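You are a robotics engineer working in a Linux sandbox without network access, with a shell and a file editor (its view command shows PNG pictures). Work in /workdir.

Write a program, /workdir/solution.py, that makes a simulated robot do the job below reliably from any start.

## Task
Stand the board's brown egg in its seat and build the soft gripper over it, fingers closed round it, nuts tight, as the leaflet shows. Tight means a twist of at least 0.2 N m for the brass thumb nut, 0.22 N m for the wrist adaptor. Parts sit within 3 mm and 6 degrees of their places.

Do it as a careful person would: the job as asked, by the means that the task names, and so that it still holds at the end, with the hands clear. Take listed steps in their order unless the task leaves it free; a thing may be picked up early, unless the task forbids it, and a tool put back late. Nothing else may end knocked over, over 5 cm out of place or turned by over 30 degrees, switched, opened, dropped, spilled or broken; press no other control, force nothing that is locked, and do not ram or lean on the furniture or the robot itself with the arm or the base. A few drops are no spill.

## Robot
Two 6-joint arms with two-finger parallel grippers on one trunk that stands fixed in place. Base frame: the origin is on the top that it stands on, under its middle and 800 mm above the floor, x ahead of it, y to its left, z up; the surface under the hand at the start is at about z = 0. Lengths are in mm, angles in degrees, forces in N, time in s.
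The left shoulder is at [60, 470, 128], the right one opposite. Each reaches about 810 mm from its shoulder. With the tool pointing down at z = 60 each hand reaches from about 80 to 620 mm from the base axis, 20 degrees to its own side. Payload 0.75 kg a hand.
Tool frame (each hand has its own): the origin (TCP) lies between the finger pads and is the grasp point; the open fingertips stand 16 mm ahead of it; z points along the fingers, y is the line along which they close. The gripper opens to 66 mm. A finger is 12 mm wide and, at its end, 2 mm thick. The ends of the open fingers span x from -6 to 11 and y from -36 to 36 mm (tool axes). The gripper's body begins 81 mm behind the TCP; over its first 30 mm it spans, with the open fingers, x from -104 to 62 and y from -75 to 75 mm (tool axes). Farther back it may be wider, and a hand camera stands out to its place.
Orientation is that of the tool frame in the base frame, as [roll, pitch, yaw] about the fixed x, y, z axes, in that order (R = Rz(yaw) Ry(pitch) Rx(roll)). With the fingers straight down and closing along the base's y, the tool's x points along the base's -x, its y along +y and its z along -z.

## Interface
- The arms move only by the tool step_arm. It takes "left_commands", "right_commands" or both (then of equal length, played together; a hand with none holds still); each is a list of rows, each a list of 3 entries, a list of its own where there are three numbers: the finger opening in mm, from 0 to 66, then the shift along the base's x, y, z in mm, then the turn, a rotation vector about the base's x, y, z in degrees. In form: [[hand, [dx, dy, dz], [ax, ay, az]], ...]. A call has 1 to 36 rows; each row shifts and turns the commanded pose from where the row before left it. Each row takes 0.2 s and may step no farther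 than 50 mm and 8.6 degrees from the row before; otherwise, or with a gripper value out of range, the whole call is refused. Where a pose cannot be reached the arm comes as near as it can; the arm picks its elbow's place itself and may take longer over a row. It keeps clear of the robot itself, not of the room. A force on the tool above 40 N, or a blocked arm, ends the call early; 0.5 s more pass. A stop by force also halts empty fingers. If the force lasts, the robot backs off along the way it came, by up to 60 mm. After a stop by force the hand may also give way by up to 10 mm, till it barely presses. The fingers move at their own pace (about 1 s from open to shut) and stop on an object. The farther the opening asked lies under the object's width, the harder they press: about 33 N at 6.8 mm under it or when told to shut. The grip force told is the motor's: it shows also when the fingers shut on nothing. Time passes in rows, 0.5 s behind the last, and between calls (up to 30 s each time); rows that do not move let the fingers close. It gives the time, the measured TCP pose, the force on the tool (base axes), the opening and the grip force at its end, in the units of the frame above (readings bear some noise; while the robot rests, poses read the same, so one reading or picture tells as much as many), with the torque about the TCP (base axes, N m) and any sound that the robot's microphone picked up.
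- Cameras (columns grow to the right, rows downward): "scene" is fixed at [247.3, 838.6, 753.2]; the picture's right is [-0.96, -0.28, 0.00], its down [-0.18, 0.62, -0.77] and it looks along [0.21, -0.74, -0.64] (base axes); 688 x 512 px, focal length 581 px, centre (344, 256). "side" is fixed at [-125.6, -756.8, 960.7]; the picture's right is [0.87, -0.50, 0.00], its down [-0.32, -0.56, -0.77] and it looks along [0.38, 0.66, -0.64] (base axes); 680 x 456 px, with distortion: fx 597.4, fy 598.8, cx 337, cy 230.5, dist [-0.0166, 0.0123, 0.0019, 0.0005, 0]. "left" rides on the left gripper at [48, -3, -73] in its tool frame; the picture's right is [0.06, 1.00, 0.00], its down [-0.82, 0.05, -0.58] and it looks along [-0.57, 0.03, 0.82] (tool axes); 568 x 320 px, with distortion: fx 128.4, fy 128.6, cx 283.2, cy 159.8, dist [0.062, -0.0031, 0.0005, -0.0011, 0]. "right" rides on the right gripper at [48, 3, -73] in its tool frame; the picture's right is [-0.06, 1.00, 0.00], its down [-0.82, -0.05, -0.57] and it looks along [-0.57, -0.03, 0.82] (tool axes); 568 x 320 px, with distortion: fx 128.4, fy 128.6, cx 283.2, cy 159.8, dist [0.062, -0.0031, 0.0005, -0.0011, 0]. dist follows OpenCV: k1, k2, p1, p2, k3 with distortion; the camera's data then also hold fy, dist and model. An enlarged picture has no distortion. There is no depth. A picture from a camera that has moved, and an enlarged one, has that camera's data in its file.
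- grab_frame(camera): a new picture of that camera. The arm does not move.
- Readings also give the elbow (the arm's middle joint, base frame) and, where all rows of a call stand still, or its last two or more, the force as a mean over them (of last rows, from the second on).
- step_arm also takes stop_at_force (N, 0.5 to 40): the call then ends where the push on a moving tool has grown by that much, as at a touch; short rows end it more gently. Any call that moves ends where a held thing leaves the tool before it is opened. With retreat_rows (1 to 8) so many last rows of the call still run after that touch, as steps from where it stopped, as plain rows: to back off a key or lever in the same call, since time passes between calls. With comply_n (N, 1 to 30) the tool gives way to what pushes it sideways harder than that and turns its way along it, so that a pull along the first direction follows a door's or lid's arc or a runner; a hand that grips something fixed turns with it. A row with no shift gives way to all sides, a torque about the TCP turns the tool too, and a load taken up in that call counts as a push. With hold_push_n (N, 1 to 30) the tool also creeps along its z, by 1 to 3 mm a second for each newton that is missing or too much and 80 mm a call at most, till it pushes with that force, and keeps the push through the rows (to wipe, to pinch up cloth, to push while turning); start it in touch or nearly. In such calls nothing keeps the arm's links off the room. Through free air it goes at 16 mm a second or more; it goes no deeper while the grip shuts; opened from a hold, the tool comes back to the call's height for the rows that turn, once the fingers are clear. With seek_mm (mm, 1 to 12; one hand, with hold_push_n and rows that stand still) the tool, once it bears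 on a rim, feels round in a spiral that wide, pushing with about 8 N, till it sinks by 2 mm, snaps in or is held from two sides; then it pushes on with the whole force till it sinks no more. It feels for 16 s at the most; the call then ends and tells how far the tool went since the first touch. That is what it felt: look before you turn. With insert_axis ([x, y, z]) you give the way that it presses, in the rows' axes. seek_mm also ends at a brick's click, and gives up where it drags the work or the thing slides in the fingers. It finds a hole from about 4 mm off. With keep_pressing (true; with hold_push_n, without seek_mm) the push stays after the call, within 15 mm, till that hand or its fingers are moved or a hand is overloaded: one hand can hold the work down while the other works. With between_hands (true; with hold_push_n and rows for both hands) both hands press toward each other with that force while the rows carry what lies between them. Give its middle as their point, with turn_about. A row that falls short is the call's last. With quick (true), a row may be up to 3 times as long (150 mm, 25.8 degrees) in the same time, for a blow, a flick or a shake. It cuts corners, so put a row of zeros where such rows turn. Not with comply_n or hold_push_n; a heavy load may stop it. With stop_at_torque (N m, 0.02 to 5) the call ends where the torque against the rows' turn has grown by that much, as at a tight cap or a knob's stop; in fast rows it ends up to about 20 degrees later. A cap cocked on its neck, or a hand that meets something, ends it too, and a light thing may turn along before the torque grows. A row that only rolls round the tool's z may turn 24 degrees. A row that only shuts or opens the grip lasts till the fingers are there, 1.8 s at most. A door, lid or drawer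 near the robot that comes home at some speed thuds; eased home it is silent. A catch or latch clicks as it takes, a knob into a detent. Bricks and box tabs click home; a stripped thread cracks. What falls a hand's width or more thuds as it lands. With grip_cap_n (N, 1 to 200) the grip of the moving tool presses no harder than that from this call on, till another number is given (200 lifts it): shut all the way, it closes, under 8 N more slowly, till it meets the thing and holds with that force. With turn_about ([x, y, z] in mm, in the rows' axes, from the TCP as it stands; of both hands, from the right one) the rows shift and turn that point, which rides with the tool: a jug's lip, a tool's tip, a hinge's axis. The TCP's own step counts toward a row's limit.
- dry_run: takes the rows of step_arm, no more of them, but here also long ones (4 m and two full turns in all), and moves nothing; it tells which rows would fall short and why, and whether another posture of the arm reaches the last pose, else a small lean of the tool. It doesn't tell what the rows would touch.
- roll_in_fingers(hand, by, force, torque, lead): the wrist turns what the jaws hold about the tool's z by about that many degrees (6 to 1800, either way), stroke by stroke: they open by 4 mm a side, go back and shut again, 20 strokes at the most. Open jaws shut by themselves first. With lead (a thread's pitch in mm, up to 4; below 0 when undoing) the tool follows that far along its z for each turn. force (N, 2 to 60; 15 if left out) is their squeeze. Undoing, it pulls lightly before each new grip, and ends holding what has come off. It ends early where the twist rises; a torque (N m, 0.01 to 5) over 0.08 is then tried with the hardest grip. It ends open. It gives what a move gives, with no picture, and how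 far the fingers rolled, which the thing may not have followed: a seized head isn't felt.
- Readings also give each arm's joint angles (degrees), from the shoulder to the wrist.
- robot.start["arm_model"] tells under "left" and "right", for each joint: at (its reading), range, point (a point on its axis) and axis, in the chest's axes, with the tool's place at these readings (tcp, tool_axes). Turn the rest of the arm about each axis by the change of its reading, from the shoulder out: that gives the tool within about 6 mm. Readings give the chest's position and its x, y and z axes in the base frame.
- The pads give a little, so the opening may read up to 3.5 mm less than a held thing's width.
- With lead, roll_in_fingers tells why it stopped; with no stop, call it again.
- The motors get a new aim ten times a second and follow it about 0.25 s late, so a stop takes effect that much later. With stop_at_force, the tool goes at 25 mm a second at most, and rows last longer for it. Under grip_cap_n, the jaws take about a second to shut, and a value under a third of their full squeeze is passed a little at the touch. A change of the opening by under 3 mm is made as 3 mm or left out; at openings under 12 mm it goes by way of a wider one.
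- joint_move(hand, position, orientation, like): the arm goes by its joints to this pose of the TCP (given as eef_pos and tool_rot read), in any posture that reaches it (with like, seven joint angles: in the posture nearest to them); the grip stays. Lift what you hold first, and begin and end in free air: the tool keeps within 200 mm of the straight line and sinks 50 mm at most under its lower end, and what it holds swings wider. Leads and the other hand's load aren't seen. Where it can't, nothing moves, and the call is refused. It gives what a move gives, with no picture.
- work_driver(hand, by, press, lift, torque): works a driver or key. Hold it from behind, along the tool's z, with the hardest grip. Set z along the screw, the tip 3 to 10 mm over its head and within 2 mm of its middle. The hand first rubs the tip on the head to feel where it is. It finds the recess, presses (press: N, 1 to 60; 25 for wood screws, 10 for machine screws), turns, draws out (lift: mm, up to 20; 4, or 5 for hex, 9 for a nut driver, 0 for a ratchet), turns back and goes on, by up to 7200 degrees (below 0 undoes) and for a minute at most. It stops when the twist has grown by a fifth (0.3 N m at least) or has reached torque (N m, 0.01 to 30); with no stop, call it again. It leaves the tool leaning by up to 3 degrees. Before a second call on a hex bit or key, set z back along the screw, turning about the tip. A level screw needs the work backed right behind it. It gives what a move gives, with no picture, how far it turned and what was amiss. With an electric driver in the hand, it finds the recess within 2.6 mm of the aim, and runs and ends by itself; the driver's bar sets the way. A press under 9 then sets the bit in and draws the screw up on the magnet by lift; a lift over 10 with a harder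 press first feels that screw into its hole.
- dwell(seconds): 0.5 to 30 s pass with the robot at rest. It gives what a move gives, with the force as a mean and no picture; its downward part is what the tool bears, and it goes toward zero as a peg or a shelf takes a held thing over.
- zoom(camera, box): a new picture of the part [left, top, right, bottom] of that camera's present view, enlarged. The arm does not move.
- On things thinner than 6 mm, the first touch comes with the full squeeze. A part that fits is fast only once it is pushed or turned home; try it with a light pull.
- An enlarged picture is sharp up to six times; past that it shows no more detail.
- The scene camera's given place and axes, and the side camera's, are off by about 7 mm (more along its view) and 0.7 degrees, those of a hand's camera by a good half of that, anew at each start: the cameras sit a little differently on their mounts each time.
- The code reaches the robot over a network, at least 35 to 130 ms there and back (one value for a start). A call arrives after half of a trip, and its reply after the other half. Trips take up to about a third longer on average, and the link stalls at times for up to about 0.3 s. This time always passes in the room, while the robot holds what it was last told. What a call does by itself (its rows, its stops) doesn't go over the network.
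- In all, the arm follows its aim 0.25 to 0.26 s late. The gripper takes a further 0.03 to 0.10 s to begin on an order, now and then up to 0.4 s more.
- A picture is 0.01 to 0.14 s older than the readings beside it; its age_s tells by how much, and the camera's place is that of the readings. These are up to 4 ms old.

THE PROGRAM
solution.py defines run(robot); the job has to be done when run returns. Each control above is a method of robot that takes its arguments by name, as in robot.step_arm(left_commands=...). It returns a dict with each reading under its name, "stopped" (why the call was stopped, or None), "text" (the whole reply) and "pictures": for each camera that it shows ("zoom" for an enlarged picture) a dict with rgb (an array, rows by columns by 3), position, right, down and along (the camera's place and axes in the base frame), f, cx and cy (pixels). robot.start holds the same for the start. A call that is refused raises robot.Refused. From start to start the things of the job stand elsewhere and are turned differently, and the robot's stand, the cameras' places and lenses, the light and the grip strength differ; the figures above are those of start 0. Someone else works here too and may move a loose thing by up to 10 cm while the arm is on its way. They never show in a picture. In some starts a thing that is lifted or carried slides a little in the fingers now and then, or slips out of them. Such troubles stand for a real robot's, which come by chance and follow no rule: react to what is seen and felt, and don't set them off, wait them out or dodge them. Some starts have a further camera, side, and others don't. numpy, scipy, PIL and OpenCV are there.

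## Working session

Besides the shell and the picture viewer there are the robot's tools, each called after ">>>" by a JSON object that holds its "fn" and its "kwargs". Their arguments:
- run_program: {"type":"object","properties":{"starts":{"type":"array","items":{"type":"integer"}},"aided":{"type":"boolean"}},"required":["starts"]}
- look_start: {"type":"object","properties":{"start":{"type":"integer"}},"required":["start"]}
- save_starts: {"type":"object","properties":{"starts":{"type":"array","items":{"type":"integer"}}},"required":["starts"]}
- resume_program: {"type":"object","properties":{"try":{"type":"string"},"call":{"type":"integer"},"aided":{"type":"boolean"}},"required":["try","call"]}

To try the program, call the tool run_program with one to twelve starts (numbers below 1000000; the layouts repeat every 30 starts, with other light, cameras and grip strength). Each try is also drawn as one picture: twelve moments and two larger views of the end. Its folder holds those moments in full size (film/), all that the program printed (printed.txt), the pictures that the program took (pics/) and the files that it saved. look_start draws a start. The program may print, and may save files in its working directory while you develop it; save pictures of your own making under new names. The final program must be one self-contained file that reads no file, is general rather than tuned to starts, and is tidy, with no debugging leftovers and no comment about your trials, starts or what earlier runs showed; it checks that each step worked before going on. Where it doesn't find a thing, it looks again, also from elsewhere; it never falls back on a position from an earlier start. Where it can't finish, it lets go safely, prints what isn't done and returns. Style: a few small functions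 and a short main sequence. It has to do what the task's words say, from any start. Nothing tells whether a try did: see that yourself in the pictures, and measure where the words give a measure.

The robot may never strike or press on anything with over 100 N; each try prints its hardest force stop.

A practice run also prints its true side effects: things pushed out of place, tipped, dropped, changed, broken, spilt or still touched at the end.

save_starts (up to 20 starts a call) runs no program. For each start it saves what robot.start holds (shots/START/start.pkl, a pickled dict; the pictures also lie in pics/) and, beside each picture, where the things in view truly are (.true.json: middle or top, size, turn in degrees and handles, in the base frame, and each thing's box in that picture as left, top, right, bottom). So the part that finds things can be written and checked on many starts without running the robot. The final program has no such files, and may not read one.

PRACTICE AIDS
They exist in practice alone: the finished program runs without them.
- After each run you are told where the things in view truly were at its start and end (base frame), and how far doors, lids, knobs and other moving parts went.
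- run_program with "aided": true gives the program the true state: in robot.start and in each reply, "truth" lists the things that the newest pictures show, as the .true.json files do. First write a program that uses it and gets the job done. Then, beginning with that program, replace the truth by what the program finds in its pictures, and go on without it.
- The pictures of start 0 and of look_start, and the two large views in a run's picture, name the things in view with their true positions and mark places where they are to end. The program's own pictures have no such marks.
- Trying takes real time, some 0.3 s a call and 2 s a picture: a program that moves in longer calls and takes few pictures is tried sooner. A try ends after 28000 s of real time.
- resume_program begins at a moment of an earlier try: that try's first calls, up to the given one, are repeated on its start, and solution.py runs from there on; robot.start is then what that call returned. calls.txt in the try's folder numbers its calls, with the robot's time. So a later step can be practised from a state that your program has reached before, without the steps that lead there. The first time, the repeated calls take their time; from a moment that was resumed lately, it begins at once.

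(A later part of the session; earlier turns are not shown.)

```bash
cd /workdir; cat src/c_vision.py src/d_belief.py
```

```text
# ------------------------------------------------------------------------------------------------ vision

Marks = namedtuple('Marks', 'points normals weights pixels across gain')
Fit = namedtuple('Fit', 'pose step info score seen')

# Middle and spread of the logarithms of brightness, red over green and green over blue, next to the board's.
TINTS = {'blue': ((-.3, -.85, -.7), (2.5, .55, .55)), 'brass': ((-.4, .1, 1), (2, .4, .6)),
         'shell': ((.15, .2, .2), (1, .12, .18)), 'black': ((-1.4, -.18, -.18), (1.05, .14, .16)),
         'white': ((.85, -.16, -.11), (.6, .08, .1)), 'metal': ((.4, -.18, -.15), (.9, .1, .13))}


class View:
    """A picture, with the pose that its camera had and the shapes that stood about."""

    def __init__(self, picture):
        self.rgb, self.dist = picture['rgb'], picture.get('dist')
        self.focal = np.array([picture['f'], picture.get('fy', picture['f'])])
        self.centre = np.array([picture['cx'], picture['cy']]) - .5
        self.size = np.array(self.rgb.shape[1::-1])
        self.image = cv2.GaussianBlur(np.sqrt(self.rgb.astype(np.float32) + 4) * 16, (0, 0), .8)
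        u, _, vt = np.linalg.svd(np.array([picture[k] for k in ('right', 'down', 'along')]).T)
        self.told = frame(u @ vt, picture['position'])
        self.pose, self.blockers, self.maps = self.told, [], {}

    def project(self, points):
        """The pixels of points in the camera's frame."""
        flat = points[..., :2] / np.maximum(points[..., 2:], 1e-3)
        if self.dist is not None:
            k1, k2, p1, p2, k3 = self.dist
            r2, a, b = np.minimum((flat ** 2).sum(-1, keepdims=True), 9), flat[..., :1], flat[..., 1:]
            flat = flat * (1 + k1 * r2 + k2 * r2 ** 2 + k3 * r2 ** 3) + np.concatenate(
                [2 * p1 * a * b + p2 * (r2 + 2 * a * a), p1 * (r2 + 2 * b * b) + 2 * p2 * a * b], -1)
        return flat * self.focal + self.centre

    def pixel(self, points):
        return self.project(move(inv(self.pose), points))

    def ray(self, pixel):
        """The direction in which a pixel of an enlarged picture looks."""
        return self.pose[:3, :3] @ unit(np.r_[(pixel - self.centre) / self.focal, 1])

    def inside(self, pixels, margin=2):
        return ((pixels > margin) & (pixels < self.size - 1 - margin)).all(-1)

    def marks(self, shape, T, owner=None, blocked=True):
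        """Where the edges of a shape at pose T would show."""
        eye, local = self.pose[:3, 3], inv(self.pose) @ T
        points, normals, lengths = shape.outline(move(inv(T), eye))
        seen = move(local, points)
        keep = np.flatnonzero(self.inside(self.project(seen)) & (seen[:, 2] > 15))
        for other, body, place in self.blockers:
            if blocked and other is not owner:
                probes = move(inv(place) @ T, points[keep] + .4 * normals[keep])
                origin = move(inv(place), eye)
                keep = keep[~body.hides(probes + .6 * unit(origin - probes), origin)]
        seen, outward = seen[keep], normals[keep] @ local[:3, :3].T
        pixels = self.project(seen)
        tangent = (self.project(seen + .05 * np.cross(outward, unit(seen))) - pixels) / .05
        across = unit(tangent[:, ::-1] * (1, -1))
        gain = ((self.project(seen + .05 * outward) - pixels) / .05 * across).sum(1)
        weights = np.minimum(lengths[keep] * norm(tangent, axis=1), 4) / 4
        return Marks(points[keep], normals[keep], weights, pixels, across * np.sign(gain)[:, None], abs(gain))

    def shows(self, points, owner=None):
        """Which of the points are in the picture, and not hidden."""
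        seen = self.inside(self.pixel(points)) & (move(inv(self.pose), points)[:, 2] > 15)
        for other, body, place in self.blockers:
            if other is not owner:
                seen[seen] = ~body.hides(move(inv(place), points[seen]), move(inv(place), self.pose[:3, 3]))
        return seen

    def peaks(self, marks, reach):
        """Offsets and strengths of the four best picture edges across each mark."""
        steps = np.arange(-reach - 1, reach + 1.01, .5)
        grid = marks.pixels[:, None] + steps[:, None] * marks.across[:, None]
        sideways = marks.across[:, None, ::-1] * (-1.5, 1.5)
        profile = sum(cv2.remap(self.image, (grid + k * sideways).astype(np.float32), None, cv2.INTER_LINEAR,
                                borderMode=cv2.BORDER_REPLICATE) for k in (-1, 0, 1)) / 3
        slope = norm(profile[:, 2:] - profile[:, :-2], axis=2)
        a, b, c = slope[:, :-2], slope[:, 1:-1], slope[:, 2:]
        peak = (b > a) & (b >= c)
        offsets = steps[2:-2] + peak * .25 * (a - c) / np.minimum(a - 2 * b + c, -1e-6)
        strengths = peak * (b * b / (b * b + 49)) ** 1.5
        best = np.argsort(-strengths / (1 + (steps[2:-2] / reach) ** 2), axis=1)[:, :4]
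        return np.take_along_axis(offsets, best, 1), np.take_along_axis(strengths, best, 1)

    def edge_maps(self, shrink):
        """The strength of the edges in eight directions, in a shrunken copy of the picture."""
        if shrink not in self.maps:
            image = cv2.resize(self.image, None, fx=1 / shrink, fy=1 / shrink, interpolation=cv2.INTER_AREA)
            gx, gy = (cv2.Sobel(image, -1, *d, scale=1 / 8) for d in ((1, 0), (0, 1)))
            xx, yy, xy = (gx * gx).sum(2), (gy * gy).sum(2), (gx * gy).sum(2)
            maps = []
            for a in np.arange(8, dtype=np.float32) * np.pi / 8:
                power = xx * np.cos(a) ** 2 + yy * np.sin(a) ** 2 + xy * np.sin(2 * a)
                edge = cv2.GaussianBlur((power / (xx + yy + 1e-6)) ** 3 * power / (power + 25), (0, 0), .8)
                maps.append(edge - .7 * cv2.blur(edge, (11, 11)))
            self.maps[shrink] = np.array(maps)
        return self.maps[shrink]

    def support(self, pixels, across, shrink):
        """The edge strength at these pixels, across these directions."""
        maps = self.edge_maps(shrink)
        u, v = np.moveaxis(((pixels + .5) / shrink).astype(int), -1, 0)
        way = np.round(np.arctan2(across[..., 1], across[..., 0]) / np.pi * 8).astype(int) % 8
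        return maps[way, v.clip(0, maps.shape[1] - 1), u.clip(0, maps.shape[2] - 1)] * self.inside(pixels)

    def tint(self, name):
        """How well each pixel has this tint."""
        if name not in self.maps:
            logs = np.log((cv2.blur(self.rgb, (3, 3)) + 6.) / (self.camera.board_colour() + 6), dtype=np.float32)
            features = np.dstack([logs.mean(2), logs[..., :2] - logs[..., 1:]])
            middle, width = np.float32(TINTS[name])
            self.maps[name] = np.exp(-np.square(np.square((features - middle) / width)).sum(2))
        return self.maps[name]

    def paint(self, shape, T):
        """A picture that numbers the tints which a shape at pose T would show."""
        labels = np.full(self.rgb.shape[:2], 255, np.uint8)
        for k in np.argsort(-norm(move(T, shape.balls[:, :3]) - self.pose[:3, 3], axis=1)):
            corners = move(inv(self.pose) @ T, shape.corners[k])
            if shape.tints[k] and corners[:, 2].min() > 5:
                outline = cv2.convexHull(self.project(corners).round().astype(np.int32))
                cv2.fillConvexPoly(labels, outline, list(TINTS).index(shape.tints[k]))
        return labels

    def likeness(self, shape, T):
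        """The share of a shape's picture that has the tints it should have."""
        labels = self.paint(shape, T)
        shares = [self.tint(name)[labels == k] for k, name in enumerate(TINTS) if name in shape.tints]
        return sum(share.sum() for share in shares) / (sum(map(len, shares)) + 1)

    def patches(self, name, centres, radius):
        """How much more of a tint there is on balls of this radius than round them, known things aside."""
        alike = [k for k, other in enumerate(TINTS) if other == name or {name, other} == {'white', 'metal'}]
        known = np.any([np.isin(self.paint(shape, T), alike) for _, shape, T in self.blockers], 0)
        table = cv2.integral(self.tint(name) * (1 - cv2.dilate(known.astype(np.uint8), np.ones((5, 5)))))
        seen, sums = move(inv(self.pose), centres), []
        for size in (.7, 1.1, 1.9):
            half = size * radius * self.focal / np.maximum(seen[:, 2:], 30)
            (u0, v0), (u1, v1) = [(self.project(seen) + 1 + k * half).astype(int).clip(0, self.size).T for k in (-1, 1)]
            sums.append((table[v1, u1] - table[v0, u1] - table[v1, u0] + table[v0, u0], (u1 - u0) * (v1 - v0)))
        inner, outer = sums[0], np.subtract(sums[2], sums[1])
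        return inner[0] / np.maximum(inner[1], 1) - .4 * outer[0] / np.maximum(outer[1], 1)

    def slide(self, marks, reach):
        """The shift of up to reach pixels that lays the marks on the picture's edges, and how well."""
        shrink = int(np.clip(np.ceil(reach / 12), 1, 4))
        steps = np.arange(-(reach // shrink), reach // shrink + 1) * shrink
        shifts = np.stack(np.meshgrid(steps, steps), -1).reshape(-1, 2)
        few = slice(None, None, len(marks.weights) // 200 + 1)
        weights = marks.weights[few]
        scores = self.support(marks.pixels[few] + shifts[:, None], marks.across[few], shrink) @ weights
        scores *= (1 - .15 * (shifts ** 2).sum(1) / reach ** 2) / weights.sum()
        return shifts[scores.argmax()], scores.max()


def attraction(offsets, strengths, expected, sigma):
    """How far the nearby edges draw each mark, and how sure it is that there is one."""
    weights = strengths * np.exp(-.5 * ((offsets - expected[:, None]) / sigma) ** 2)
    total = weights.sum(1)
    return (weights * offsets).sum(1) / np.maximum(total, 1e-9) - expected, total / (total + .12)


def sensitivity(marks):
    """Pixels that each mark moves across its edge for a twist of the shape."""
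    return np.c_[marks.normals, np.radians(np.cross(marks.points, marks.normals))] * marks.gain[:, None]


def refine(shape, start, doubt, views, owner=None, widths=(4, 2, 1), guess=None, slack=0.01):
    """Fits a shape to the edges in the views. Its pose is start, with the covariance doubt.

    Each view may also be off by a shift of about slack (mm), and may show the shape a little too fat or too big.
    """
    size = 6 + 4 * len(views)
    x, prior = np.zeros(size), np.zeros((size, size))
    x[:6], prior[:6, :6] = 0 if guess is None else guess, np.linalg.inv(doubt + 1e-8 * np.eye(6))
    prior[6:, 6:] = np.linalg.inv(spread(*[(slack, slack, .12, .25 / shape.radius)] * len(views)))
    for width in widths:
        rows = []
        for i, view in enumerate(views):
            marks = view.marks(shape, start @ untwist(x[:6]), owner)
            if len(marks.weights) > 5:
                slope, own = np.zeros((len(marks.weights), size)), slice(6 + 4 * i, 10 + 4 * i)
                outward = ((marks.pixels - marks.pixels.mean(0)) * marks.across).sum(1)
                slope[:, :6] = sensitivity(marks)
                slope[:, own] = np.c_[marks.across * marks.gain[:, None], marks.gain + 2, outward]
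                marks = marks._replace(pixels=marks.pixels + marks.across * (slope[:, own] @ x[own])[:, None])
                rows.append((slope, marks.weights, *view.peaks(marks, int(2.5 * width + 1))))
        if not rows:
            return Fit(start, np.zeros(6), np.zeros((6, 6)), 0, 0)
        slope, weights, offsets, strengths = map(np.concatenate, zip(*rows))
        step = np.zeros(size)
        for k in range(8):
            sigma = width * (1 - .05 * k)
            pull, sure = attraction(offsets, strengths, slope @ step, sigma)
            weighted = slope.T * weights * sure / max(sigma, 1) ** 2
            info = weighted @ slope + prior
            step += np.linalg.solve(info, weighted @ pull - prior @ (x + step)) * (1.5 if 0 < k < 6 else 1)
        x += step
    sure = attraction(offsets, strengths, slope @ step, 1)[1]
    info = info[:6, :6] - info[:6, 6:] @ np.linalg.solve(info[6:, 6:], info[6:, :6]) - prior[:6, :6]
    return Fit(start @ untwist(x[:6]), x[:6], info, weights @ sure / weights.sum(), weights.sum())


def track(shape, start, doubt, view, owner=None):
    """Fits a shape in one view, searching as widely as the doubt about its pose calls for."""
    marks = view.marks(shape, start, owner)
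    if len(marks.weights) < 6:
        return Fit(start, np.zeros(6), np.zeros((6, 6)), 0, 0)
    slope = sensitivity(marks)
    blur = np.sqrt(np.average(((slope @ doubt) * slope).sum(1), weights=marks.weights))
    widths = [w for w in (4, 2.5) if w < 1.5 * blur] + [1.6, 1]
    draws = np.random.default_rng(0).multivariate_normal(np.zeros(6), doubt, 12 * (blur > 4), 'ignore')
    guesses = []
    for guess in np.r_[np.zeros((1, 6)), draws, -draws][:25 * (blur > 2)]:
        marks = view.marks(shape, start @ untwist(guess), owner)
        if len(marks.weights) > 5:
            slope = sensitivity(marks)
            shift, score = view.slide(marks, int(min(3.5 * blur, 60)))
            gain = doubt @ (slope.T * marks.weights)
            guesses.append((score, guess + np.linalg.solve(gain @ slope + np.eye(6), gain @ marks.across @ shift)))
    guesses = [None] + [guess for _, guess in sorted(guesses, key=lambda g: -g[0])[:3]]
    fits = [refine(shape, start, doubt, [view], owner, widths, guess) for guess in guesses]
    return max(fits, key=lambda fit: fit.score - .003 * surprise(fit, doubt))


def identify(shape, turns, centre, views, owner=None):
    """Tries a shape in all these turns near a point. Gives the weight of the evidence, and the best fit."""
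    guesses = []
    for T in pose(at=centre) @ turns @ pose(at=-shape.middle):
        info, pull, total = .02 * np.eye(3), np.zeros(3), 0
        for view in views:
            marks, axes = view.marks(shape, T, owner, blocked=False), view.pose[:3, :2]
            if len(marks.weights) > 5:
                scale = view.focal[0] / norm(view.pose[:3, 3] - centre)
                shift, score = view.slide(marks, int((5 + shape.radius / 6) * scale) + 1)
                info, pull = info + axes @ axes.T, pull + axes @ shift / scale
                total += score * marks.weights.sum() ** .5
        guesses.append((total, pose(at=np.linalg.solve(info, pull)) @ T))
    found = []
    for _, T in sorted(guesses, key=lambda guess: -guess[0])[:6]:
        widths = [w for w in (8, 6, 4) if w < (1.2 + shape.radius / 12) * scale_of(views, centre)] + [2.5, 1.5, 1]
        fit = refine(shape, T, loose(shape.middle, 4, 15), views, owner, widths, slack=1.5)
        likeness = np.mean([view.likeness(shape, fit.pose) for view in views])
        found.append(((fit.score + .5 * likeness - .7) * fit.seen ** .5, fit, likeness))
    return max(found, key=lambda item: item[0])


def scale_of(views, point):
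    """The pixels to a millimetre at a point."""
    return np.mean([view.focal[0] / norm(view.pose[:3, 3] - point) for view in views])


def surprise(fit, doubt):
    return fit.step @ np.linalg.solve(doubt + 1e-6 * np.eye(6), fit.step)


# ------------------------------------------------------------------------------------------------ belief

class Thing:
    """Something rigid, placed in the frame of its parent, or in the base frame."""

    def __init__(self, shape, local, parent=None):
        self.shape, self.local, self.parent, self.span = shape, local, parent, slice(0)

    def world(self):
        return self.local if self.parent is None else self.parent.world() @ self.local

    def slope(self):
        return np.eye(6)

    def nudge(self, step):
        self.local = self.local @ untwist(step)


class Belief:
    """A Kalman filter over the errors of all things, arms and cameras."""

    def __init__(self):
        self.nodes, self.cov = [], np.zeros((0, 0))

    def reset(self, node, doubt):
        """Takes a node in, or forgets what was learnt about its errors."""
        if node not in self.nodes:
            self.nodes.append(node)
            node.span = slice(len(self.cov), len(self.cov) + len(doubt))
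            self.cov = np.pad(self.cov, (0, len(doubt)))
        self.cov[node.span] = self.cov[:, node.span] = 0
        return self.loosen(node, doubt)

    def loosen(self, node, doubt):
        self.cov[node.span, node.span] += doubt
        return node

    def slope(self, thing, other):
        """How the pose of a thing, seen from another, depends on all the errors."""
        slope, back = np.zeros((6, len(self.cov))), inv(thing.world())
        for node, sign in ((thing, 1), (other, -1)):
            while node is not None:
                slope[:, node.span] += sign * adjoint(back @ node.world()) @ node.slope()
                node = node.parent
        return slope

    def doubt(self, thing, other):
        slope = self.slope(thing, other)
        return slope @ self.cov @ slope.T

    def learn(self, thing, camera, fit):
        """Takes in a fit that started from the present belief. No fit counts as exact."""
        slope, doubt = self.slope(thing, camera), self.doubt(thing, camera)
        floor = np.linalg.inv(np.eye(6) + fit.info @ loose(thing.shape.middle, .1, 12 / thing.shape.radius))
        pull = floor @ (fit.info @ fit.step + np.linalg.solve(doubt + 1e-8 * np.eye(6), fit.step))
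        gain = self.cov @ slope.T @ np.linalg.inv(np.eye(6) + floor @ fit.info @ doubt)
        self.cov = self.cov - gain @ floor @ fit.info @ slope @ self.cov
        self.cov = (self.cov + self.cov.T) / 2
        for node in self.nodes:
            node.nudge(gain[node.span] @ pull)

    def adopt(self, thing, parent):
        """From now on the thing moves with this parent."""
        slope = self.slope(thing, parent)
        rows = slope @ self.cov
        self.cov[thing.span], self.cov[:, thing.span] = rows, rows.T
        self.cov[thing.span, thing.span] = rows @ slope.T
        thing.local, thing.parent = inv(np.eye(4) if parent is None else parent.world()) @ thing.world(), parent


def loose(where, shift, turn):
    """The covariance of a pose that may shift, and may turn about a point or in a frame."""
    carry = adjoint(where if np.ndim(where) == 2 else pose(at=where))
    return carry @ spread(np.broadcast_to(shift, 3), np.broadcast_to(turn, 3)) @ carry.T
```

```bash
cd /workdir; cat src/e_arm.py src/f_space.py
```

```text
# -------------------------------------------------------------------------------------------------- arms

UPPER_ARM, FOREARM, WRIST, BEND = 305.9, 300.0, 199.8, 11.31
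LOW, HIGH = np.array([-100, -95, 33, -168, 14, -168]), np.array([100, 66, 165, 168, 121, 168])
FRICTION = np.array([.22, .55, .45, .12, .15, .22])
STIFFNESS = np.array([.8, 2, 1.4, .5, .5, .3])
PLAY = np.array([.05, .06, .1, .12, .12, .15])
WIDEST = 66
HAND = Shape().block(rect(-22, 26, -76, 76), -100, -76).block(rect(-112, -30, -22, 22), -135, -90)
HAND = HAND.block(rect(24, 62, -10, 10), -100, -75).block(rect(-32, 32, -32, 32), -225, -100).done()
LINK = Shape().block(rect(-34, 34, -34, 34), -25, 320).done()


def spin(axis, degrees):
    """Like about(), for the y or z axis, and quicker."""
    i, j = (2, 0) if axis is Y else (0, 1)
    T = np.tile(np.eye(4), np.shape(degrees) + (1, 1))
    T[..., i, i] = T[..., j, j] = np.cos(np.radians(degrees))
    T[..., j, i] = np.sin(np.radians(degrees))
    T[..., i, j] = -T[..., j, i]
    return T


def links(base, side, q):
    """The frames of upper arm, forearm and tool at the joint angles q."""
    q1, q2, q3, q4, q5, q6 = np.moveaxis(q, -1, 0)
    upper = base @ spin(Z, side * q1) @ spin(Y, q2 + BEND)
    fore = upper @ along(Z, UPPER_ARM) @ spin(Y, q3 - BEND)
    wrist = fore @ along(Z, FOREARM) @ spin(Z, side * q4) @ spin(Y, q5) @ spin(Z, side * q6)
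    return upper, fore, wrist @ along(Z, WRIST)


def joint_angles(base, side, tool):
    """The joint angles for a pose of the tool, with the elbow up and the wrist bent forward."""
    tool = inv(base) @ tool
    x, y, z = np.moveaxis(move(tool, -WRIST * Z), -1, 0)
    cos = (x * x + y * y + z * z - UPPER_ARM ** 2 - FOREARM ** 2) / (2 * UPPER_ARM * FOREARM)
    elbow = np.arccos(np.clip(cos, -1, 1))
    lean = np.arctan2(np.hypot(x, y), z) - np.arctan2(FOREARM * np.sin(elbow), UPPER_ARM + FOREARM * np.cos(elbow))
    waist, lean, elbow = np.degrees([np.arctan2(y, x), lean, elbow])
    R = spin(Y, -lean - elbow) @ spin(Z, -waist) @ tool
    roll, pitch, turn = np.degrees([np.arctan2(R[..., 1, 2], R[..., 0, 2]), np.arccos(R[..., 2, 2].clip(-1, 1)),
                                    np.arctan2(R[..., 2, 1], -R[..., 2, 0])])
    return np.stack([side * waist, lean - BEND, elbow + BEND, side * roll, pitch, side * turn], -1)


def steps_between(a, b):
    """The shifts and turns, in the base's axes, that lead from the poses a to the poses b."""
    return np.concatenate([b[..., :3, 3] - a[..., :3, 3], twist(b @ inv(a))[..., 3:]], -1)


def leeway(q):
    """How far the joints are from the ends of their useful range."""
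    return np.minimum(q - LOW, HIGH - q).min(-1)


@lru_cache(64)
def hand_spheres(opening):
    """Spheres that cover the hand, as x, y, z and radius in the tool frame."""
    finger = [(x, y, z, 0) for z in (15.5, 11, 6, 0, -7, -15) for y in (.1 * (15.5 - z), 2 + .44 * (15.5 - z))
              for x in np.linspace(-.8 - .36 * (15.5 - z), 9 + .22 * (15.5 - z), 3 + (z < 8) + (z < -3))]
    finger += [(x, y, z, r) for y, z, r, xs in ((12, -24, 9, (-8, 1, 11)), (16, -37, 11, (-12, 1, 13)),
                                                (20, -52, 16, (-14, 1, 16)), (22, -68, 18, (-7, 9))) for x in xs]
    fingers = [(x, side * (y + opening / 2), z, r) for x, y, z, r in finger for side in (1, -1)]
    rail = [(x, y, -89, 17) for x in (-8, 12) for y in np.linspace(-64, 64, 7)]
    cameras = [(52, 0, -85, 16), (32, 0, -95, 14), (-86, 0, -113, 32), (-50, 0, -106, 22)]
    return np.array(fingers + rail + cameras + [(0, 0, z, 40) for z in (-128, -165, -200)])


class Arm:
    """One arm: its motors' angles, and the errors that tell where its tool truly is."""

    def __init__(self, robot, name):
        self.robot, self.name, self.side = robot, name, 1 if name == 'right' else -1
        chest = frame(np.array(robot.start['chest axes']).T, robot.start['chest position'])
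        self.shoulder = pose(at=move(chest, np.array(robot.start['arm_model'][name]['point'][1])))
        self.errors = np.zeros(18)  # the shoulder's twist, the joints' offsets, the joints' passing play
        self.parent, self.span, self.load = None, slice(0), None
        self.travel, self.opening, self.q = 0, WIDEST, np.zeros(6)
        self.read(robot.start)

    def read(self, reply):
        axes = Rotation.from_euler('xyz', reply[self.name + '_tool_rot'], degrees=True).as_matrix()
        self.reading = frame(axes, reply[self.name + '_eef_pos'])
        before, self.q = self.q, joint_angles(self.shoulder, self.side, self.reading)
        self.travel += abs(self.q - before).sum()
        self.width = float(np.clip(reply[self.name + '_grip_width'], 0, WIDEST))
        self.force = np.array(reply[self.name + '_wrist_force'])
        self.torque = np.array(reply[self.name + '_wrist_torque'])
        wrists = self.tool(self.q + .01 * np.eye(7, 6, -1)) @ along(Z, -WRIST)
        torques = steps_between(wrists[0], wrists[1:]) / .01 @ np.r_[np.degrees(self.force) / 1000, self.torque]
        self.lag = np.clip(-torques / STIFFNESS + .3 * np.tanh((self.q - before) / .3) * FRICTION, -FRICTION, FRICTION)

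    def frames(self, q, errors=None):
        errors = self.errors if errors is None else errors
        return links(self.shoulder @ untwist(errors[..., :6]), self.side, q + errors[..., 6:12] + errors[..., 12:])

    def tool(self, q):
        return self.frames(q)[2]

    def joints(self, tool):
        base = self.shoulder @ untwist(self.errors[:6])
        return joint_angles(base, self.side, tool) - self.errors[6:12] - self.errors[12:]

    def world(self):
        return self.tool(self.q)

    def slope(self):
        return twist(inv(self.world()) @ self.frames(self.q, self.errors + .01 * np.eye(18))[2]).T / .01

    def nudge(self, step):
        self.errors = self.errors + step

    def bodies(self):
        upper, fore, tool = self.frames(self.q)
        return [(jaws_shape(round(self.width)), tool), (HAND, tool), (LINK, fore), (LINK, upper)]

    def spheres(self, q, opening=None, laden=True):
        """Centres and radii of spheres that cover the arm and its load at each of the joint angles q."""
        _, fore, tool = self.frames(q)
        hand = hand_spheres(round(self.width if opening is None else opening))
        if laden and self.load is not None:
            hand = np.r_[hand, np.pad(move(self.load.local, self.load.shape.points), ((0, 0), (0, 1)))]
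        centres = np.concatenate([move(tool, hand[:, :3]), move(fore, np.outer(range(0, 300, 50), Z))], -2)
        return centres, np.r_[hand[:, 3], [42] * 6]

    def play(self, steps, rest=0, **options):
        """Runs rows of shift and turn. Tells why they were stopped, if they were."""
        splits = 1 + (norm(steps.reshape(-1, 2, 3), axis=2) / (49, 8.5)).max(1).astype(int)
        steps = np.r_[np.repeat(steps / splits[:, None], splits, 0), np.zeros((rest, 6))]
        rows = [[self.opening, step[:3].tolist(), step[3:].tolist()] for step in steps]
        reply = self.robot.step_arm(**{self.name + '_commands': rows}, **options)
        self.read(reply)
        return reply['stopped']

    def send(self, path, rest=0, **options):
        """Runs through the joint angles of a path, a row each, and pushes each joint through its friction."""
        for part in np.array_split(path, len(path) // 28 + 1):
            lags = [self.lag]
            for step in np.diff(np.r_[[self.q], part], axis=0):
                lags.append(np.clip(lags[-1] + step * FRICTION / .15, -FRICTION, FRICTION))
            aims = links(self.shoulder, self.side, np.r_[[self.q], part] + lags)[2]
            stopped = self.play(steps_between(aims[:-1], aims[1:]), rest, **options)
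            if stopped:
                return stopped
        return None

    def set_jaws(self, opening, squeeze=None):
        self.opening = float(np.clip(opening, 0, WIDEST))
        self.play(np.zeros((0, 6)), rest=1, **({} if squeeze is None else {'grip_cap_n': squeeze}))

    def error(self, held, goal):
        return twist(inv(goal) @ self.world() @ held)

    def correct(self, held, goal, tolerance, **options):
        """One small step that brings a frame held by the tool near its goal, in spite of friction and scatter."""
        rng, probes = np.random.default_rng(0), self.tool(self.q + .01 * np.eye(6))
        error = self.error(held, goal) / tolerance
        effect = (twist(inv(goal) @ probes @ held) / tolerance - error) / .01
        forward = steps_between(self.world(), probes) / .01
        best, scatter = -error @ np.linalg.solve(effect, forward), rng.normal(size=(32, 1, 6))
        longest = max(3, norm(best[:3]))
        lags = (self.lag + .3 * FRICTION * rng.normal(size=scatter.shape)).clip(-FRICTION, FRICTION)
        for size in (1.5, .7, .3):
            steps = best + size * rng.normal(size=(200, 6)) * (1, 1, 1, .2, .2, .2)
            steps[::2, 3:] = 0
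            steps *= np.minimum(1, longest / norm(steps[:, :3], axis=1))[:, None]
            sizes = norm(steps.reshape(-1, 2, 3), axis=2)
            sizes = np.minimum(.8 * sizes, (.35, .27) + sizes * (.12, 0)).repeat(3, 1)
            pushes = (steps + sizes * scatter) @ np.linalg.inv(forward)
            moves = pushes + .8 * (lags - (lags + pushes).clip(-FRICTION, FRICTION))
            best = steps[np.hypot(.8, norm(error + moves @ effect, axis=2)).mean(0).argmin()]
        return self.play(best[None], **options)

    def settle(self, held, goal, tolerance, tries=10):
        """Brings a held frame within the tolerance of its goal. Tells whether it got there."""
        for _ in range(tries):
            if abs(self.error(held, goal) / tolerance).max() < 1:
                return True
            if self.correct(held, goal, tolerance):
                raise Setback(f'the {self.name} hand met something')
        return False

    def glide(self, held, start, goal, stride=12):
        """Leads a held frame along a straight way, mending its course at every stride."""
        way = twist(inv(start) @ goal)
        count = int(max(norm(way[:3]) / stride, norm(way[3:]) / 5)) + 1
        for k in range(count):
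            if self.correct(held, start @ untwist(way * (k + 1) / count), np.array([1, 1, 1, 1.5, 1.5, 1.5])):
                raise Setback(f'the {self.name} hand met something')

    def paced(self, waypoints, speed):
        """Joint angles through the waypoints, a row apart at this speed, starting and ending softly."""
        waypoints = np.r_[[self.q], np.reshape(waypoints, (-1, 6))]
        fine = np.concatenate([np.linspace(a, b, 12, endpoint=False) for a, b in zip(waypoints, waypoints[1:])]
                              + [waypoints[-1:]])
        tools = self.tool(fine)
        steps = twist(inv(tools[:-1]) @ tools[1:])
        rows = np.max([norm(steps[:, :3], axis=1) / (.2 * speed), norm(steps[:, 3:], axis=1) / min(6.5, speed / 12),
                       abs(np.diff(fine, axis=0)).max(1) / 12], axis=0)
        rows = np.r_[0, np.cumsum(rows + 1e-9)]
        count = int(np.ceil(rows[-1]))
        pace = np.r_[.4, np.ones(count - 1), .6] if count > 2 else np.ones(count)
        marks = np.cumsum(pace) / pace.sum() * rows[-1]
        return np.stack([np.interp(marks, rows, column) for column in fine.T], 1)

    def line(self, goal):
        """Joint angles along a straight way of the tool."""
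        here = self.world()
        return self.joints(here @ untwist(np.outer(np.linspace(.2, 1, 5), twist(inv(here) @ goal))))


# ------------------------------------------------------------------------------------------- free space

FAR = 25.0
SURROUNDINGS = Shape().block(rect(-900, 900, -1200, 1200), -200, -23)
SURROUNDINGS = SURROUNDINGS.block(rect(-250, 300, 420, 1000), -30, 70).block(rect(420, 800, -500, 700), -30, 300)
SURROUNDINGS = SURROUNDINGS.block(rect(-150, 300, -900, -420), -30, 30).done()
CEILING = Shape().block(rect(-320, 320, -420, 420), -30, 48).done()
TRUNK = Shape(9).rod(60, 0, 70, 'black').rod(35, 70, 700, 'black')
TRUNK = TRUNK.rod(110, 0, 90, 'black', (60, 470)).rod(110, 0, 90, 'black', (60, -470)).done()


class Obstacles:
    """The convex solids of some placed shapes."""

    def __init__(self, bodies):
        self.solids = []
        for shape, T in bodies:
            for corners, faces in zip(shape.corners, shape.faces):
                corners = move(T, corners)
                self.solids.append((corners.min(0) - FAR, corners.max(0) + FAR, (faces @ inv(T)).astype('f')))

    def clearance(self, centres, radii):
        """The least gap of each set of spheres, up to FAR."""
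        order = np.argsort((centres[..., 2] - radii).ravel())
        points, radii = centres.reshape(-1, 3)[order].astype('f'), np.resize(radii, order.shape)[order].astype('f')
        (x, y, z), gaps = points.T.copy(), np.full(len(points), FAR)
        bottoms = z - radii
        for low, high, planes in self.solids:
            k = np.searchsorted(bottoms, high[2])
            near = np.flatnonzero((abs(x[:k] - (low[0] + high[0]) / 2) < (high[0] - low[0]) / 2 + radii[:k])
                                  & (abs(y[:k] - (low[1] + high[1]) / 2) < (high[1] - low[1]) / 2 + radii[:k]))
            if len(near):
                depth = (planes[:, :3] @ points[near].T + planes[:, 3:]).max(0)
                gaps[near] = np.minimum(gaps[near], depth - radii[near])
        gaps[order] = gaps.copy()
        return gaps.reshape(centres.shape[:-1]).min(-1, initial=FAR)


def effort(a, b):
    """About the seconds that an arm needs between two sets of joint angles."""
    return norm((a - b) / (25, 30, 40, 45, 40, 45), axis=-1)


def find_route(arm, goal, clearance, margin=18):
    """Waypoints to the goal that keep clear by the margin, or by what the two ends allow.

    The clearance is twofold: from what is known to be there, and from the layer in which loose things lie.
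    """
    ends = np.array([arm.q, goal])
    tools, spare = arm.tool(ends), np.minimum(clearance(ends), margin) - 1.5

    def free(a, b):
        q = np.linspace(a, b, int(effort(a, b) * 16) + 3)
        away = norm(arm.tool(q)[:, None, :3, 3] - tools[:, :3, 3], axis=-1, keepdims=True)
        return (clearance(q) >= np.minimum((spare + away * (.12, .45)).min(1), margin)).all()

    if free(*ends):
        return ends[1:]
    rng = np.random.default_rng(0)
    raised = arm.joints(np.r_[combine(along(Z, [40, 90, 160]), tools), combine(tools, along(Z, [-40, -90]))])
    for count in (60, 240):
        between = ends[0] + rng.uniform(-.1, 1.1, (count, 6)) * (ends[1] - ends[0])
        nodes = np.r_[raised, between + rng.normal((0, -12, -5, 0, 0, 0), (10, 14, 16, 15, 15, 15), (count, 6))]
        nodes = nodes[leeway(nodes) > 0]
        nodes = np.r_[ends, nodes[clearance(nodes).min(1) > 0]]
        costs, checked = effort(nodes[:, None], nodes) + .3, set()
        while len(checked) < 3 * count:
            total, before = dijkstra(costs, indices=1, return_predecessors=True)
            if np.isinf(total[0]):
                break
            path = [0]
            while path[-1] != 1:
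                path.append(before[path[-1]])
            for edge in zip(path, path[1:]):
                if edge not in checked and not free(*nodes[list(edge)]):
                    costs[edge] = costs[edge[::-1]] = np.inf
                checked.add(edge)
            if np.isfinite(costs[path[:-1], path[1:]]).all():
                return nodes[path[1:]]
    raise Setback(f'the {arm.name} arm has no free way')
```

```bash
cd /workdir; cat src/g_cell.py src/h_parts.py
```

```text
# -------------------------------------------------------------------------------------------- work cell

BOARD_TOP = 23
PARKED = np.array([-8, -30, 95, 0, 95, 0.])
GAZE = pose((0, -6, 0), (48, 0, -73))


class Camera(Thing):
    """A camera, fixed in the room or riding on an arm."""

    def __init__(self, robot, name, arm=None):
        self.name, self.first = name, View(robot.start['pictures'][name])
        super().__init__(None, self.first.told if arm is None else inv(arm.reading) @ self.first.told, arm)
        self.mounts, self.colours = [self.local], []

    def board_colour(self):
        return np.median(np.vstack(self.colours or [self.first.rgb[::9, ::9].reshape(-1, 3)]), 0)

    def box(self, centre, radius):
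        """The part of the picture that shows a ball, at most six times enlarged."""
        size, middle = self.first.size, move(inv(self.world()), centre)
        pixels = self.first.project(middle + radius * np.r_[np.eye(3), -np.eye(3)])
        half = size / 2 * np.clip((np.ptp(pixels, axis=0) / size).max(), 1 / 6, 1)
        middle = np.clip((pixels.min(0) + pixels.max(0)) / 2, half, size - half)
        return np.r_[middle - half, middle + half].round(1).tolist()


class Cell:
    """The robot with all that it knows of the things about it. It can look and move."""

    def __init__(self, robot):
        self.robot, self.belief, self.parts, self.refuted = robot, Belief(), [], []
        self.arms = [Arm(robot, name) for name in ('left', 'right')]
        self.fixed = [Camera(robot, name) for name in robot.start['pictures'] if name not in ('left', 'right')]
        for camera in self.fixed:
            self.belief.reset(camera, spread([8, 8, 12], [.8] * 3))
        for arm in self.arms:
            self.belief.reset(arm, spread([4] * 3, [.4, .4, .1], [.8, .8, .8, 2.5, 2.5, 2.5], PLAY))
            arm.camera = self.belief.reset(Camera(robot, arm.name, arm), spread([3.5] * 3, [.3] * 3))
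            arm.jaws = self.belief.reset(Thing(None, np.eye(4), arm), np.zeros((6, 6)))
        self.board = Thing(BOARD, np.eye(4))
        self.stand, self.station = Thing(STAND, np.eye(4), self.board), Thing(STATION, np.eye(4), self.board)

    def things(self):
        return [self.board, self.stand] + self.parts

    def other(self, arm):
        return self.arms[arm is self.arms[0]]

    def stamp(self, view, camera):
        """Gives a view the present beliefs about its camera and about what may block it."""
        view.camera, view.pose = camera, camera.world()
        view.robot = [(arm.jaws, *body) for arm in self.arms for body in arm.bodies()[:1 if arm is camera.parent else 4]]
        view.on_board = inv(self.board.world()) @ view.pose
        return self.refresh(view)

    def refresh(self, view):
        """Brings an older view up to date with the things known now."""
        view.pose = self.board.world() @ view.on_board
        view.blockers = [(t, t.shape, t.world()) for t in self.things()] + view.robot + [(self, TRUNK, pose())]
        return view

    def snap(self, camera, centre=None, radius=None):
        """A new picture: the whole of it, or a ball enlarged."""
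        if centre is None:
            view = View(self.robot.grab_frame(camera=camera.name)['pictures'][camera.name])
        else:
            view = View(self.robot.zoom(camera=camera.name, box=camera.box(centre, radius))['pictures']['zoom'])
        arm = camera.parent
        if arm is not None:
            camera.mounts.append(inv(arm.reading) @ view.told)
            mount = camera.mounts[0] @ untwist(np.median(twist(inv(camera.mounts[0]) @ camera.mounts), 0))
            arm.q = joint_angles(arm.shoulder, arm.side, view.told @ inv(mount))
            kept, play = np.exp(-arm.travel / 25), slice(arm.span.stop - 6, arm.span.stop)
            arm.errors[12:], arm.travel = arm.errors[12:] * kept, 0
            self.belief.cov[play] *= kept
            self.belief.cov[:, play] *= kept
            self.belief.cov[play, play] += spread(PLAY) * (1 - kept ** 2)
        return self.stamp(view, camera)

    def observe(self, thing, view, least=.5):
        """Looks for a thing where it is believed to be. Tells whether it was there, and learns from it."""
        camera = self.stamp(view, view.camera).camera
        if thing.shape is STATION:
            view.blockers = view.blockers[2:]
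        doubt = self.belief.doubt(thing, camera)
        fit = track(thing.shape, thing.world(), doubt, view, thing)
        good = fit.score > least and fit.seen > 8 and surprise(fit, doubt) < 40
        if good:
            self.belief.learn(thing, camera, fit)
            self.stamp(view, camera)
        return good

    def clearance(self, arm, opening=None, without=(), bodies=(), laden=True):
        """A function that tells the free room of the arm and its load at given joint angles."""
        placed = [(t.shape, t.world()) for t in self.things() if t not in without and t is not arm.load]
        obstacles = Obstacles([*placed, *bodies, (SURROUNDINGS, self.board.world()), (TRUNK, pose())])
        return lambda q: obstacles.clearance(*arm.spheres(q, opening, laden))

    def airspace(self, arm):
        """Like clearance, with the other arm as well, and with the height over the loose things beside it."""
        near, low = self.clearance(arm, bodies=self.other(arm).bodies()), Obstacles([(CEILING, self.board.world())])
        return lambda q: np.stack([near(q), low.clearance(*arm.spheres(q))], -1)

    def go(self, arm, goal, speed=200):
        """Takes the arm round all obstacles to these joint angles, with the other arm out of the way."""
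        if goal is not PARKED:
            self.go(self.other(arm), PARKED)
        for _ in range(3):
            if norm(arm.error(pose(), arm.tool(goal)) / np.repeat((16, 4), 3)) < 1:
                return
            if arm.send(arm.paced(find_route(arm, goal, self.airspace(arm)), speed), rest=1):
                break
        raise Setback(f'the {arm.name} arm did not get through')

    def delay(self, arm, q):
        """About the seconds that it takes to get there."""
        return effort(arm.q, q) + effort(self.other(arm).q, PARKED)

    def viewpoints(self, arm, target, distance, tilts):
        """Free joint angles from which the hand's camera sees a point."""
        looks = combine(spin(Z, np.arange(0, 360, 30)), spin(Y, 180. - np.array(tilts)))
        looks = combine(looks, spin(Z, np.arange(0, 360, 45)))
        q = arm.joints(pose(at=target) @ looks @ along(Z, -distance) @ inv(GAZE))
        q = q[leeway(q) > 2]
        q = q[self.clearance(arm)(q) > 20]
        centres, radii = arm.spheres(q)
        return q[(centres[..., 2] - radii).min(1) > BOARD_TOP + 70]

    def hidden(self, points, eye, without=()):
        """Which of the points the things hide from an eye."""
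        return np.any([t.shape.hides(move(inv(t.world()), points), move(inv(t.world()), eye))
                       for t in self.things() if t not in without], 0)

    def look(self, arm, centre, radius):
        """An enlarged picture from a hand's camera, whose place a whole picture has shown."""
        self.bearings(self.snap(arm.camera))
        return self.snap(arm.camera, centre, radius)

    def examine(self, centre, radius, earlier=(), without=(), arms=None):
        """A close picture of a ball, from another side than the earlier ones."""
        options, probes = [], centre + min(radius / 2, 8) * np.c_[arc(1, step=60), np.full(7, .5)]
        for arm in arms or self.arms:
            for q in self.viewpoints(arm, centre, 175 + radius, (10, 25, 40)):
                eye = (arm.tool(q) @ GAZE)[:3, 3]
                apart = min([50] + [angle(eye - centre, view.pose[:3, 3] - centre) for view in earlier])
                options.append((self.delay(arm, q) - apart / 6 - min(leeway(q), 15) / 8, arm, q, eye))
        options = sorted(options, key=lambda option: option[0])
        if not options:
            raise Setback('no camera gets near enough')
        costs = []
        for cost, _, _, eye in options:
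            if cost > min(costs, default=np.inf):
                break
            costs.append(cost + 25 * self.hidden(probes, eye, without).mean())
        _, arm, q, _ = options[np.argmin(costs)]
        self.go(arm, q)
        return self.look(arm, centre, radius)

    def find_station(self):
        """Finds board and stand in the first pictures, and the cameras' errors with them."""
        xs, ys, yaws = np.arange(200, 520, 6), np.arange(-330, 330, 6), np.arange(-12, 13, 3)
        places = np.stack(np.meshgrid(xs, ys, BOARD_TOP, indexing='ij'), -1)
        edges, votes = STATION.edges[::6], []
        edges = edges[edges[:, 8] >= 0]
        for turn in spin(Z, yaws):
            points, tangents = places + move(turn, edges[:, :3]), move(turn, edges[:, 3:6])
            votes.append(0)
            for view in [camera.first for camera in self.fixed]:
                pixels = view.pixel(points)
                across = (view.pixel(points + tangents) - pixels)[..., ::-1] * (1, -1)
                votes[-1] += cv2.dilate(view.support(pixels, across, 3).mean(-1), np.ones((5, 5)))
        k, i, j = np.unravel_index(np.argmax([cv2.blur(v, (5, 5)) for v in votes]), np.shape(votes))
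        self.board.local = pose(yaws[k] * Z, places[i, j, 0])
        self.belief.reset(self.board, spread(15, 15, .1, .02, .02, 2))
        self.belief.reset(self.stand, spread(1.5, 1.5, .1, .05, .05, .8))
        self.belief.reset(self.station, np.zeros((6, 6)))
        for camera in self.fixed:
            self.observe(self.station, self.stamp(camera.first, camera), .6)
            self.sample_board(camera.first)
        for arm in self.arms:
            self.bearings(self.stamp(arm.camera.first, arm.camera))

    def bearings(self, view):
        """Learns from a whole picture of a hand's camera where that camera is."""
        arm = view.camera.parent
        if arm.load is None:
            arm.jaws.shape = jaws_shape(round(arm.width, 1))
            self.observe(arm.jaws, view, .7)
        self.observe(self.station, view, .66)
        self.sample_board(view)

    def sample_board(self, view):
        """Notes the board's colour in a picture. All tints are judged by it."""
        spots = move(self.board.world(), grid(rect(-105, 140, -290, 295), 20, 1))
        u, v = view.pixel(spots[view.shows(spots)]).astype(int).T
        if len(u) > 30 and len(view.camera.colours) < 12:
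            view.camera.colours.append(view.rgb[v, u])

    def survey(self, spots):
        """Pictures from the hands' cameras that show each spot from two sides, as far as that can be."""
        views, options = [], []
        targets = np.unique((spots / (140, 170, 1000)).round(), axis=0) * (140, 170, 0) + BOARD_TOP * Z
        for arm in self.arms:
            for q in np.vstack([self.viewpoints(arm, target, 380, (10, 30)) for target in targets]):
                eye = arm.tool(q) @ GAZE
                x, y, z = move(inv(eye), spots).T
                shown = (abs(x) < .3 * z) & (abs(y) < .7 * z) & (z < 480)
                shown[shown] = ~self.hidden(spots[shown], eye[:3, 3], self.parts)
                options.append((arm, q, shown[:, None] * unit(eye[:3, 3] - spots)))
        rays, needs = np.array([option[2] for option in options]), np.ones((len(options), len(spots)))
        while len(views) < 12:
            gains = (needs * rays.any(2)).sum(1)
            best = np.argmax(gains / [6 + self.delay(arm, q) for arm, q, _ in options])
            if gains[best] < .015 * len(spots):
                break
            arm, q, shown = options[best]
            self.go(arm, q)
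            views.append(self.look(arm, move(arm.tool(q) @ GAZE, 380 * Z), 150))
            self.observe(self.station, views[-1], .66)
            needs = np.where(shown.any(1), np.where(angle(rays, shown) > 20, needs - .6, needs * .2), needs).clip(0)
        return views


# ------------------------------------------------------------------------------------------- loose parts

PINCH = np.array([4.1, 0, 15.25])
ANY_WAY = swing(Z, directions(48))
FACE_UP = combine(swing(Z, np.r_[[Z], np.c_[arc(.4, 0, 288, step=72), np.ones(5)]]), about(Z, np.arange(0, 120, 12)))
ROUND, THREEFOLD, ALL_ROUND = about(Z, np.arange(0, 360, 15)), about(Z, [0, 120, 240]), np.arange(-180, 180, 10)


def pinches(points, leans, depth=4, spins=(0,)):
    """Tool poses that close along y on these points, leaning from straight above, each with a cost."""
    tools, costs = [], []
    for rank, point in enumerate(points):
        for lean in leans:
            past = depth * max(abs(np.sin(np.radians(lean))), .25)
            tools.append(about(Z, spins) @ pose((0, 180 - lean, 0), point) @ pose(at=past * Z - PINCH))
            costs += [.6 * rank] * len(spins)
    return np.vstack(tools), np.array(costs)


class Kind:
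    """What parts of one kind look like, and how they can be held."""

    def __init__(self, name, shape, count, tint, patch, width, squeeze, grips, symmetry=ROUND):
        self.name, self.shape, self.count, self.tint, self.patch = name, shape, count, tint, patch
        self.width, self.squeeze, (self.grips, self.costs), self.symmetry = width, squeeze, grips, symmetry
        self.round, self.gape = len(symmetry) > 3, min(width + 11, WIDEST)

    def doubt(self, shift, turn):
        return loose(self.shape.middle, shift, np.broadcast_to(turn, 3) * (1, 1, not self.round))


KINDS = {kind.name: kind for kind in [
    Kind('palm', PALM, 1, 'white', 32, 18, 200, pinches([19 * Z], range(-45, 46, 15), spins=range(0, 120, 15)),
         THREEFOLD),
    Kind('manifold', MANIFOLD, 1, 'white', 22, 22, 200,
         pinches([(32, 0, 6), (32, 0, 8)], range(-40, 41, 10)), THREEFOLD),
    Kind('egg', EGG, 2, 'shell', 24, 43, 12, pinches([26 * Z], ALL_ROUND, 5)),
    Kind('seat', SEAT, 1, 'black', 19, 36, 25, pinches(np.outer((17, 21), Z), ALL_ROUND)),
    Kind('adaptor', ADAPTOR, 1, 'metal', 21, 42, 200, pinches(np.outer((13, 22), Z), ALL_ROUND)),
    Kind('coupling', COUPLING, 1, 'blue', 9, 16, 200, pinches(np.outer((19, 21), Z), ALL_ROUND, 3.5)),
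    Kind('nut', NUT, 3, 'brass', 12, 25.5, 200, pinches(np.outer((10, 11.5, 8.5), Z), ALL_ROUND, 3.5)),
    Kind('ring', RING, 3, 'blue', 8, 16, 12, pinches(np.outer((5, 6.5, 7.5), Z), ALL_ROUND, 3),
         np.r_[ROUND, ROUND @ pivot(5 * Z, about(X, 180))]),
    Kind('finger', FINGER, 3, 'white', 12, 27, 200, pinches([7 * Z], range(-60, 61, 10), spins=(0, 180)),
         pose()[None])]}


class Part(Thing):
    def __init__(self, cell, kind, T):
        super().__init__(kind.shape, inv(cell.board.world()) @ T, cell.board)
        self.kind, self.placed = kind, False
        cell.parts.append(cell.belief.reset(self, kind.doubt(3, 5)))

    def centre(self):
        return move(self.world(), self.shape.middle)


def ground(points):
    """The height of board, mat or table under points in the board's frame."""
    return np.select([within(BOARD_EDGE, points), within(FOAM_EDGE, points)], [0, -8], -23)


def spots_near(cell, centre, reach, step):
    """Points on the ground round a point, as far as things may lie."""
    spots = grid(rect(-320, 320, -420, 420), step)
    spots[:, 2] = ground(spots)
    spots = move(cell.board.world(), spots)
    return spots[norm((spots - centre)[:, :2], axis=1) < reach]


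def proposals(kind, views, spots):
    """The places, best first, where the views show patches of a kind's tint and size."""
    centres = spots + min(kind.patch, kind.shape.middle[2]) * Z
    shown = [view.shows(spots + 14 * Z) for view in views]
    scores = sum(seen * view.patches(kind.tint, centres, kind.patch) for view, seen in zip(views, shown))
    scores = scores / (np.sum(shown, 0) + .4)
    while scores.max() > .1:
        best = centres[scores.argmax()]
        yield best
        scores[norm(centres - best, axis=1) < 1.8 * kind.patch] = 0


def best_views(views, centre, count=3):
    """The few views that show a point best, from different sides."""
    probes, chosen = centre + 6 * directions(9), []
    views = [(view, view.shows(probes).mean()) for view in views]
    for _ in range(count):
        worth = [seen * scale_of([view], centre) ** .5 * min([40] + [
            angle(view.pose[:3, 3] - centre, other.pose[:3, 3] - centre) for other in chosen]) for view, seen in views]
        if max(worth) > .1:
            chosen.append(views[np.argmax(worth)][0])
    return chosen


def candidates(cell, kind, views, spots, count):
    """Fits of a kind in the likeliest places, best first."""
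    views, found = [cell.refresh(view) for view in views], []
    for centre in islice(proposals(kind, views, spots), count):
        chosen = best_views(views, centre)
        if chosen:
            found.append(identify(kind.shape, ANY_WAY if kind.round else FACE_UP, centre, chosen))
    return sorted(found, key=lambda item: -item[0])


def search(cell, views, spots):
    """Adds the parts that are still unaccounted for, as far as these views show them."""
    for kind in KINDS.values():
        missing = kind.count - sum(part.kind is kind for part in cell.parts)
        taken = [(place, 12) for refuted, place in cell.refuted if refuted is kind]
        for evidence, fit, _ in candidates(cell, kind, views, spots, (missing + 3 + len(taken)) * (missing > 0)):
            centre = move(fit.pose, kind.shape.middle)
            others = taken + [(part.centre(), .6 * (kind.patch + part.kind.patch)) for part in cell.parts]
            if missing and evidence > .8 and all(norm(centre - place) > gap for place, gap in others):
                Part(cell, kind, fit.pose)
                missing -= 1


def confirm(cell, part):
    """Looks at a loose part closely from two sides. If it isn't there, it is struck off."""
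    kind, centre, views = part.kind, part.centre(), []
    for _ in range(2):
        views.append(cell.examine(centre, kind.shape.radius + 18, views, [part]))
    cell.parts.remove(part)
    spots = spots_near(cell, centre, 15 + kind.patch, 2)
    found = [(item, rival) for rival in KINDS.values() if rival is kind or rival.tint == kind.tint == 'blue'
             for item in candidates(cell, rival, views, spots, 2)]
    (_, fit, likeness), rival = max(found, key=lambda pair: pair[0][0], default=((0, None, 0), None))
    if rival is not kind or fit.score < .55 or likeness < .3:
        cell.refuted.append((kind, centre))
        raise Setback(f'the {kind.name} is not where it was seen')
    part.local = inv(cell.board.world()) @ fit.pose
    cell.parts.append(cell.belief.reset(part, kind.doubt(2.5, 2.5)))
    cell.observe(part, views[-1])
```

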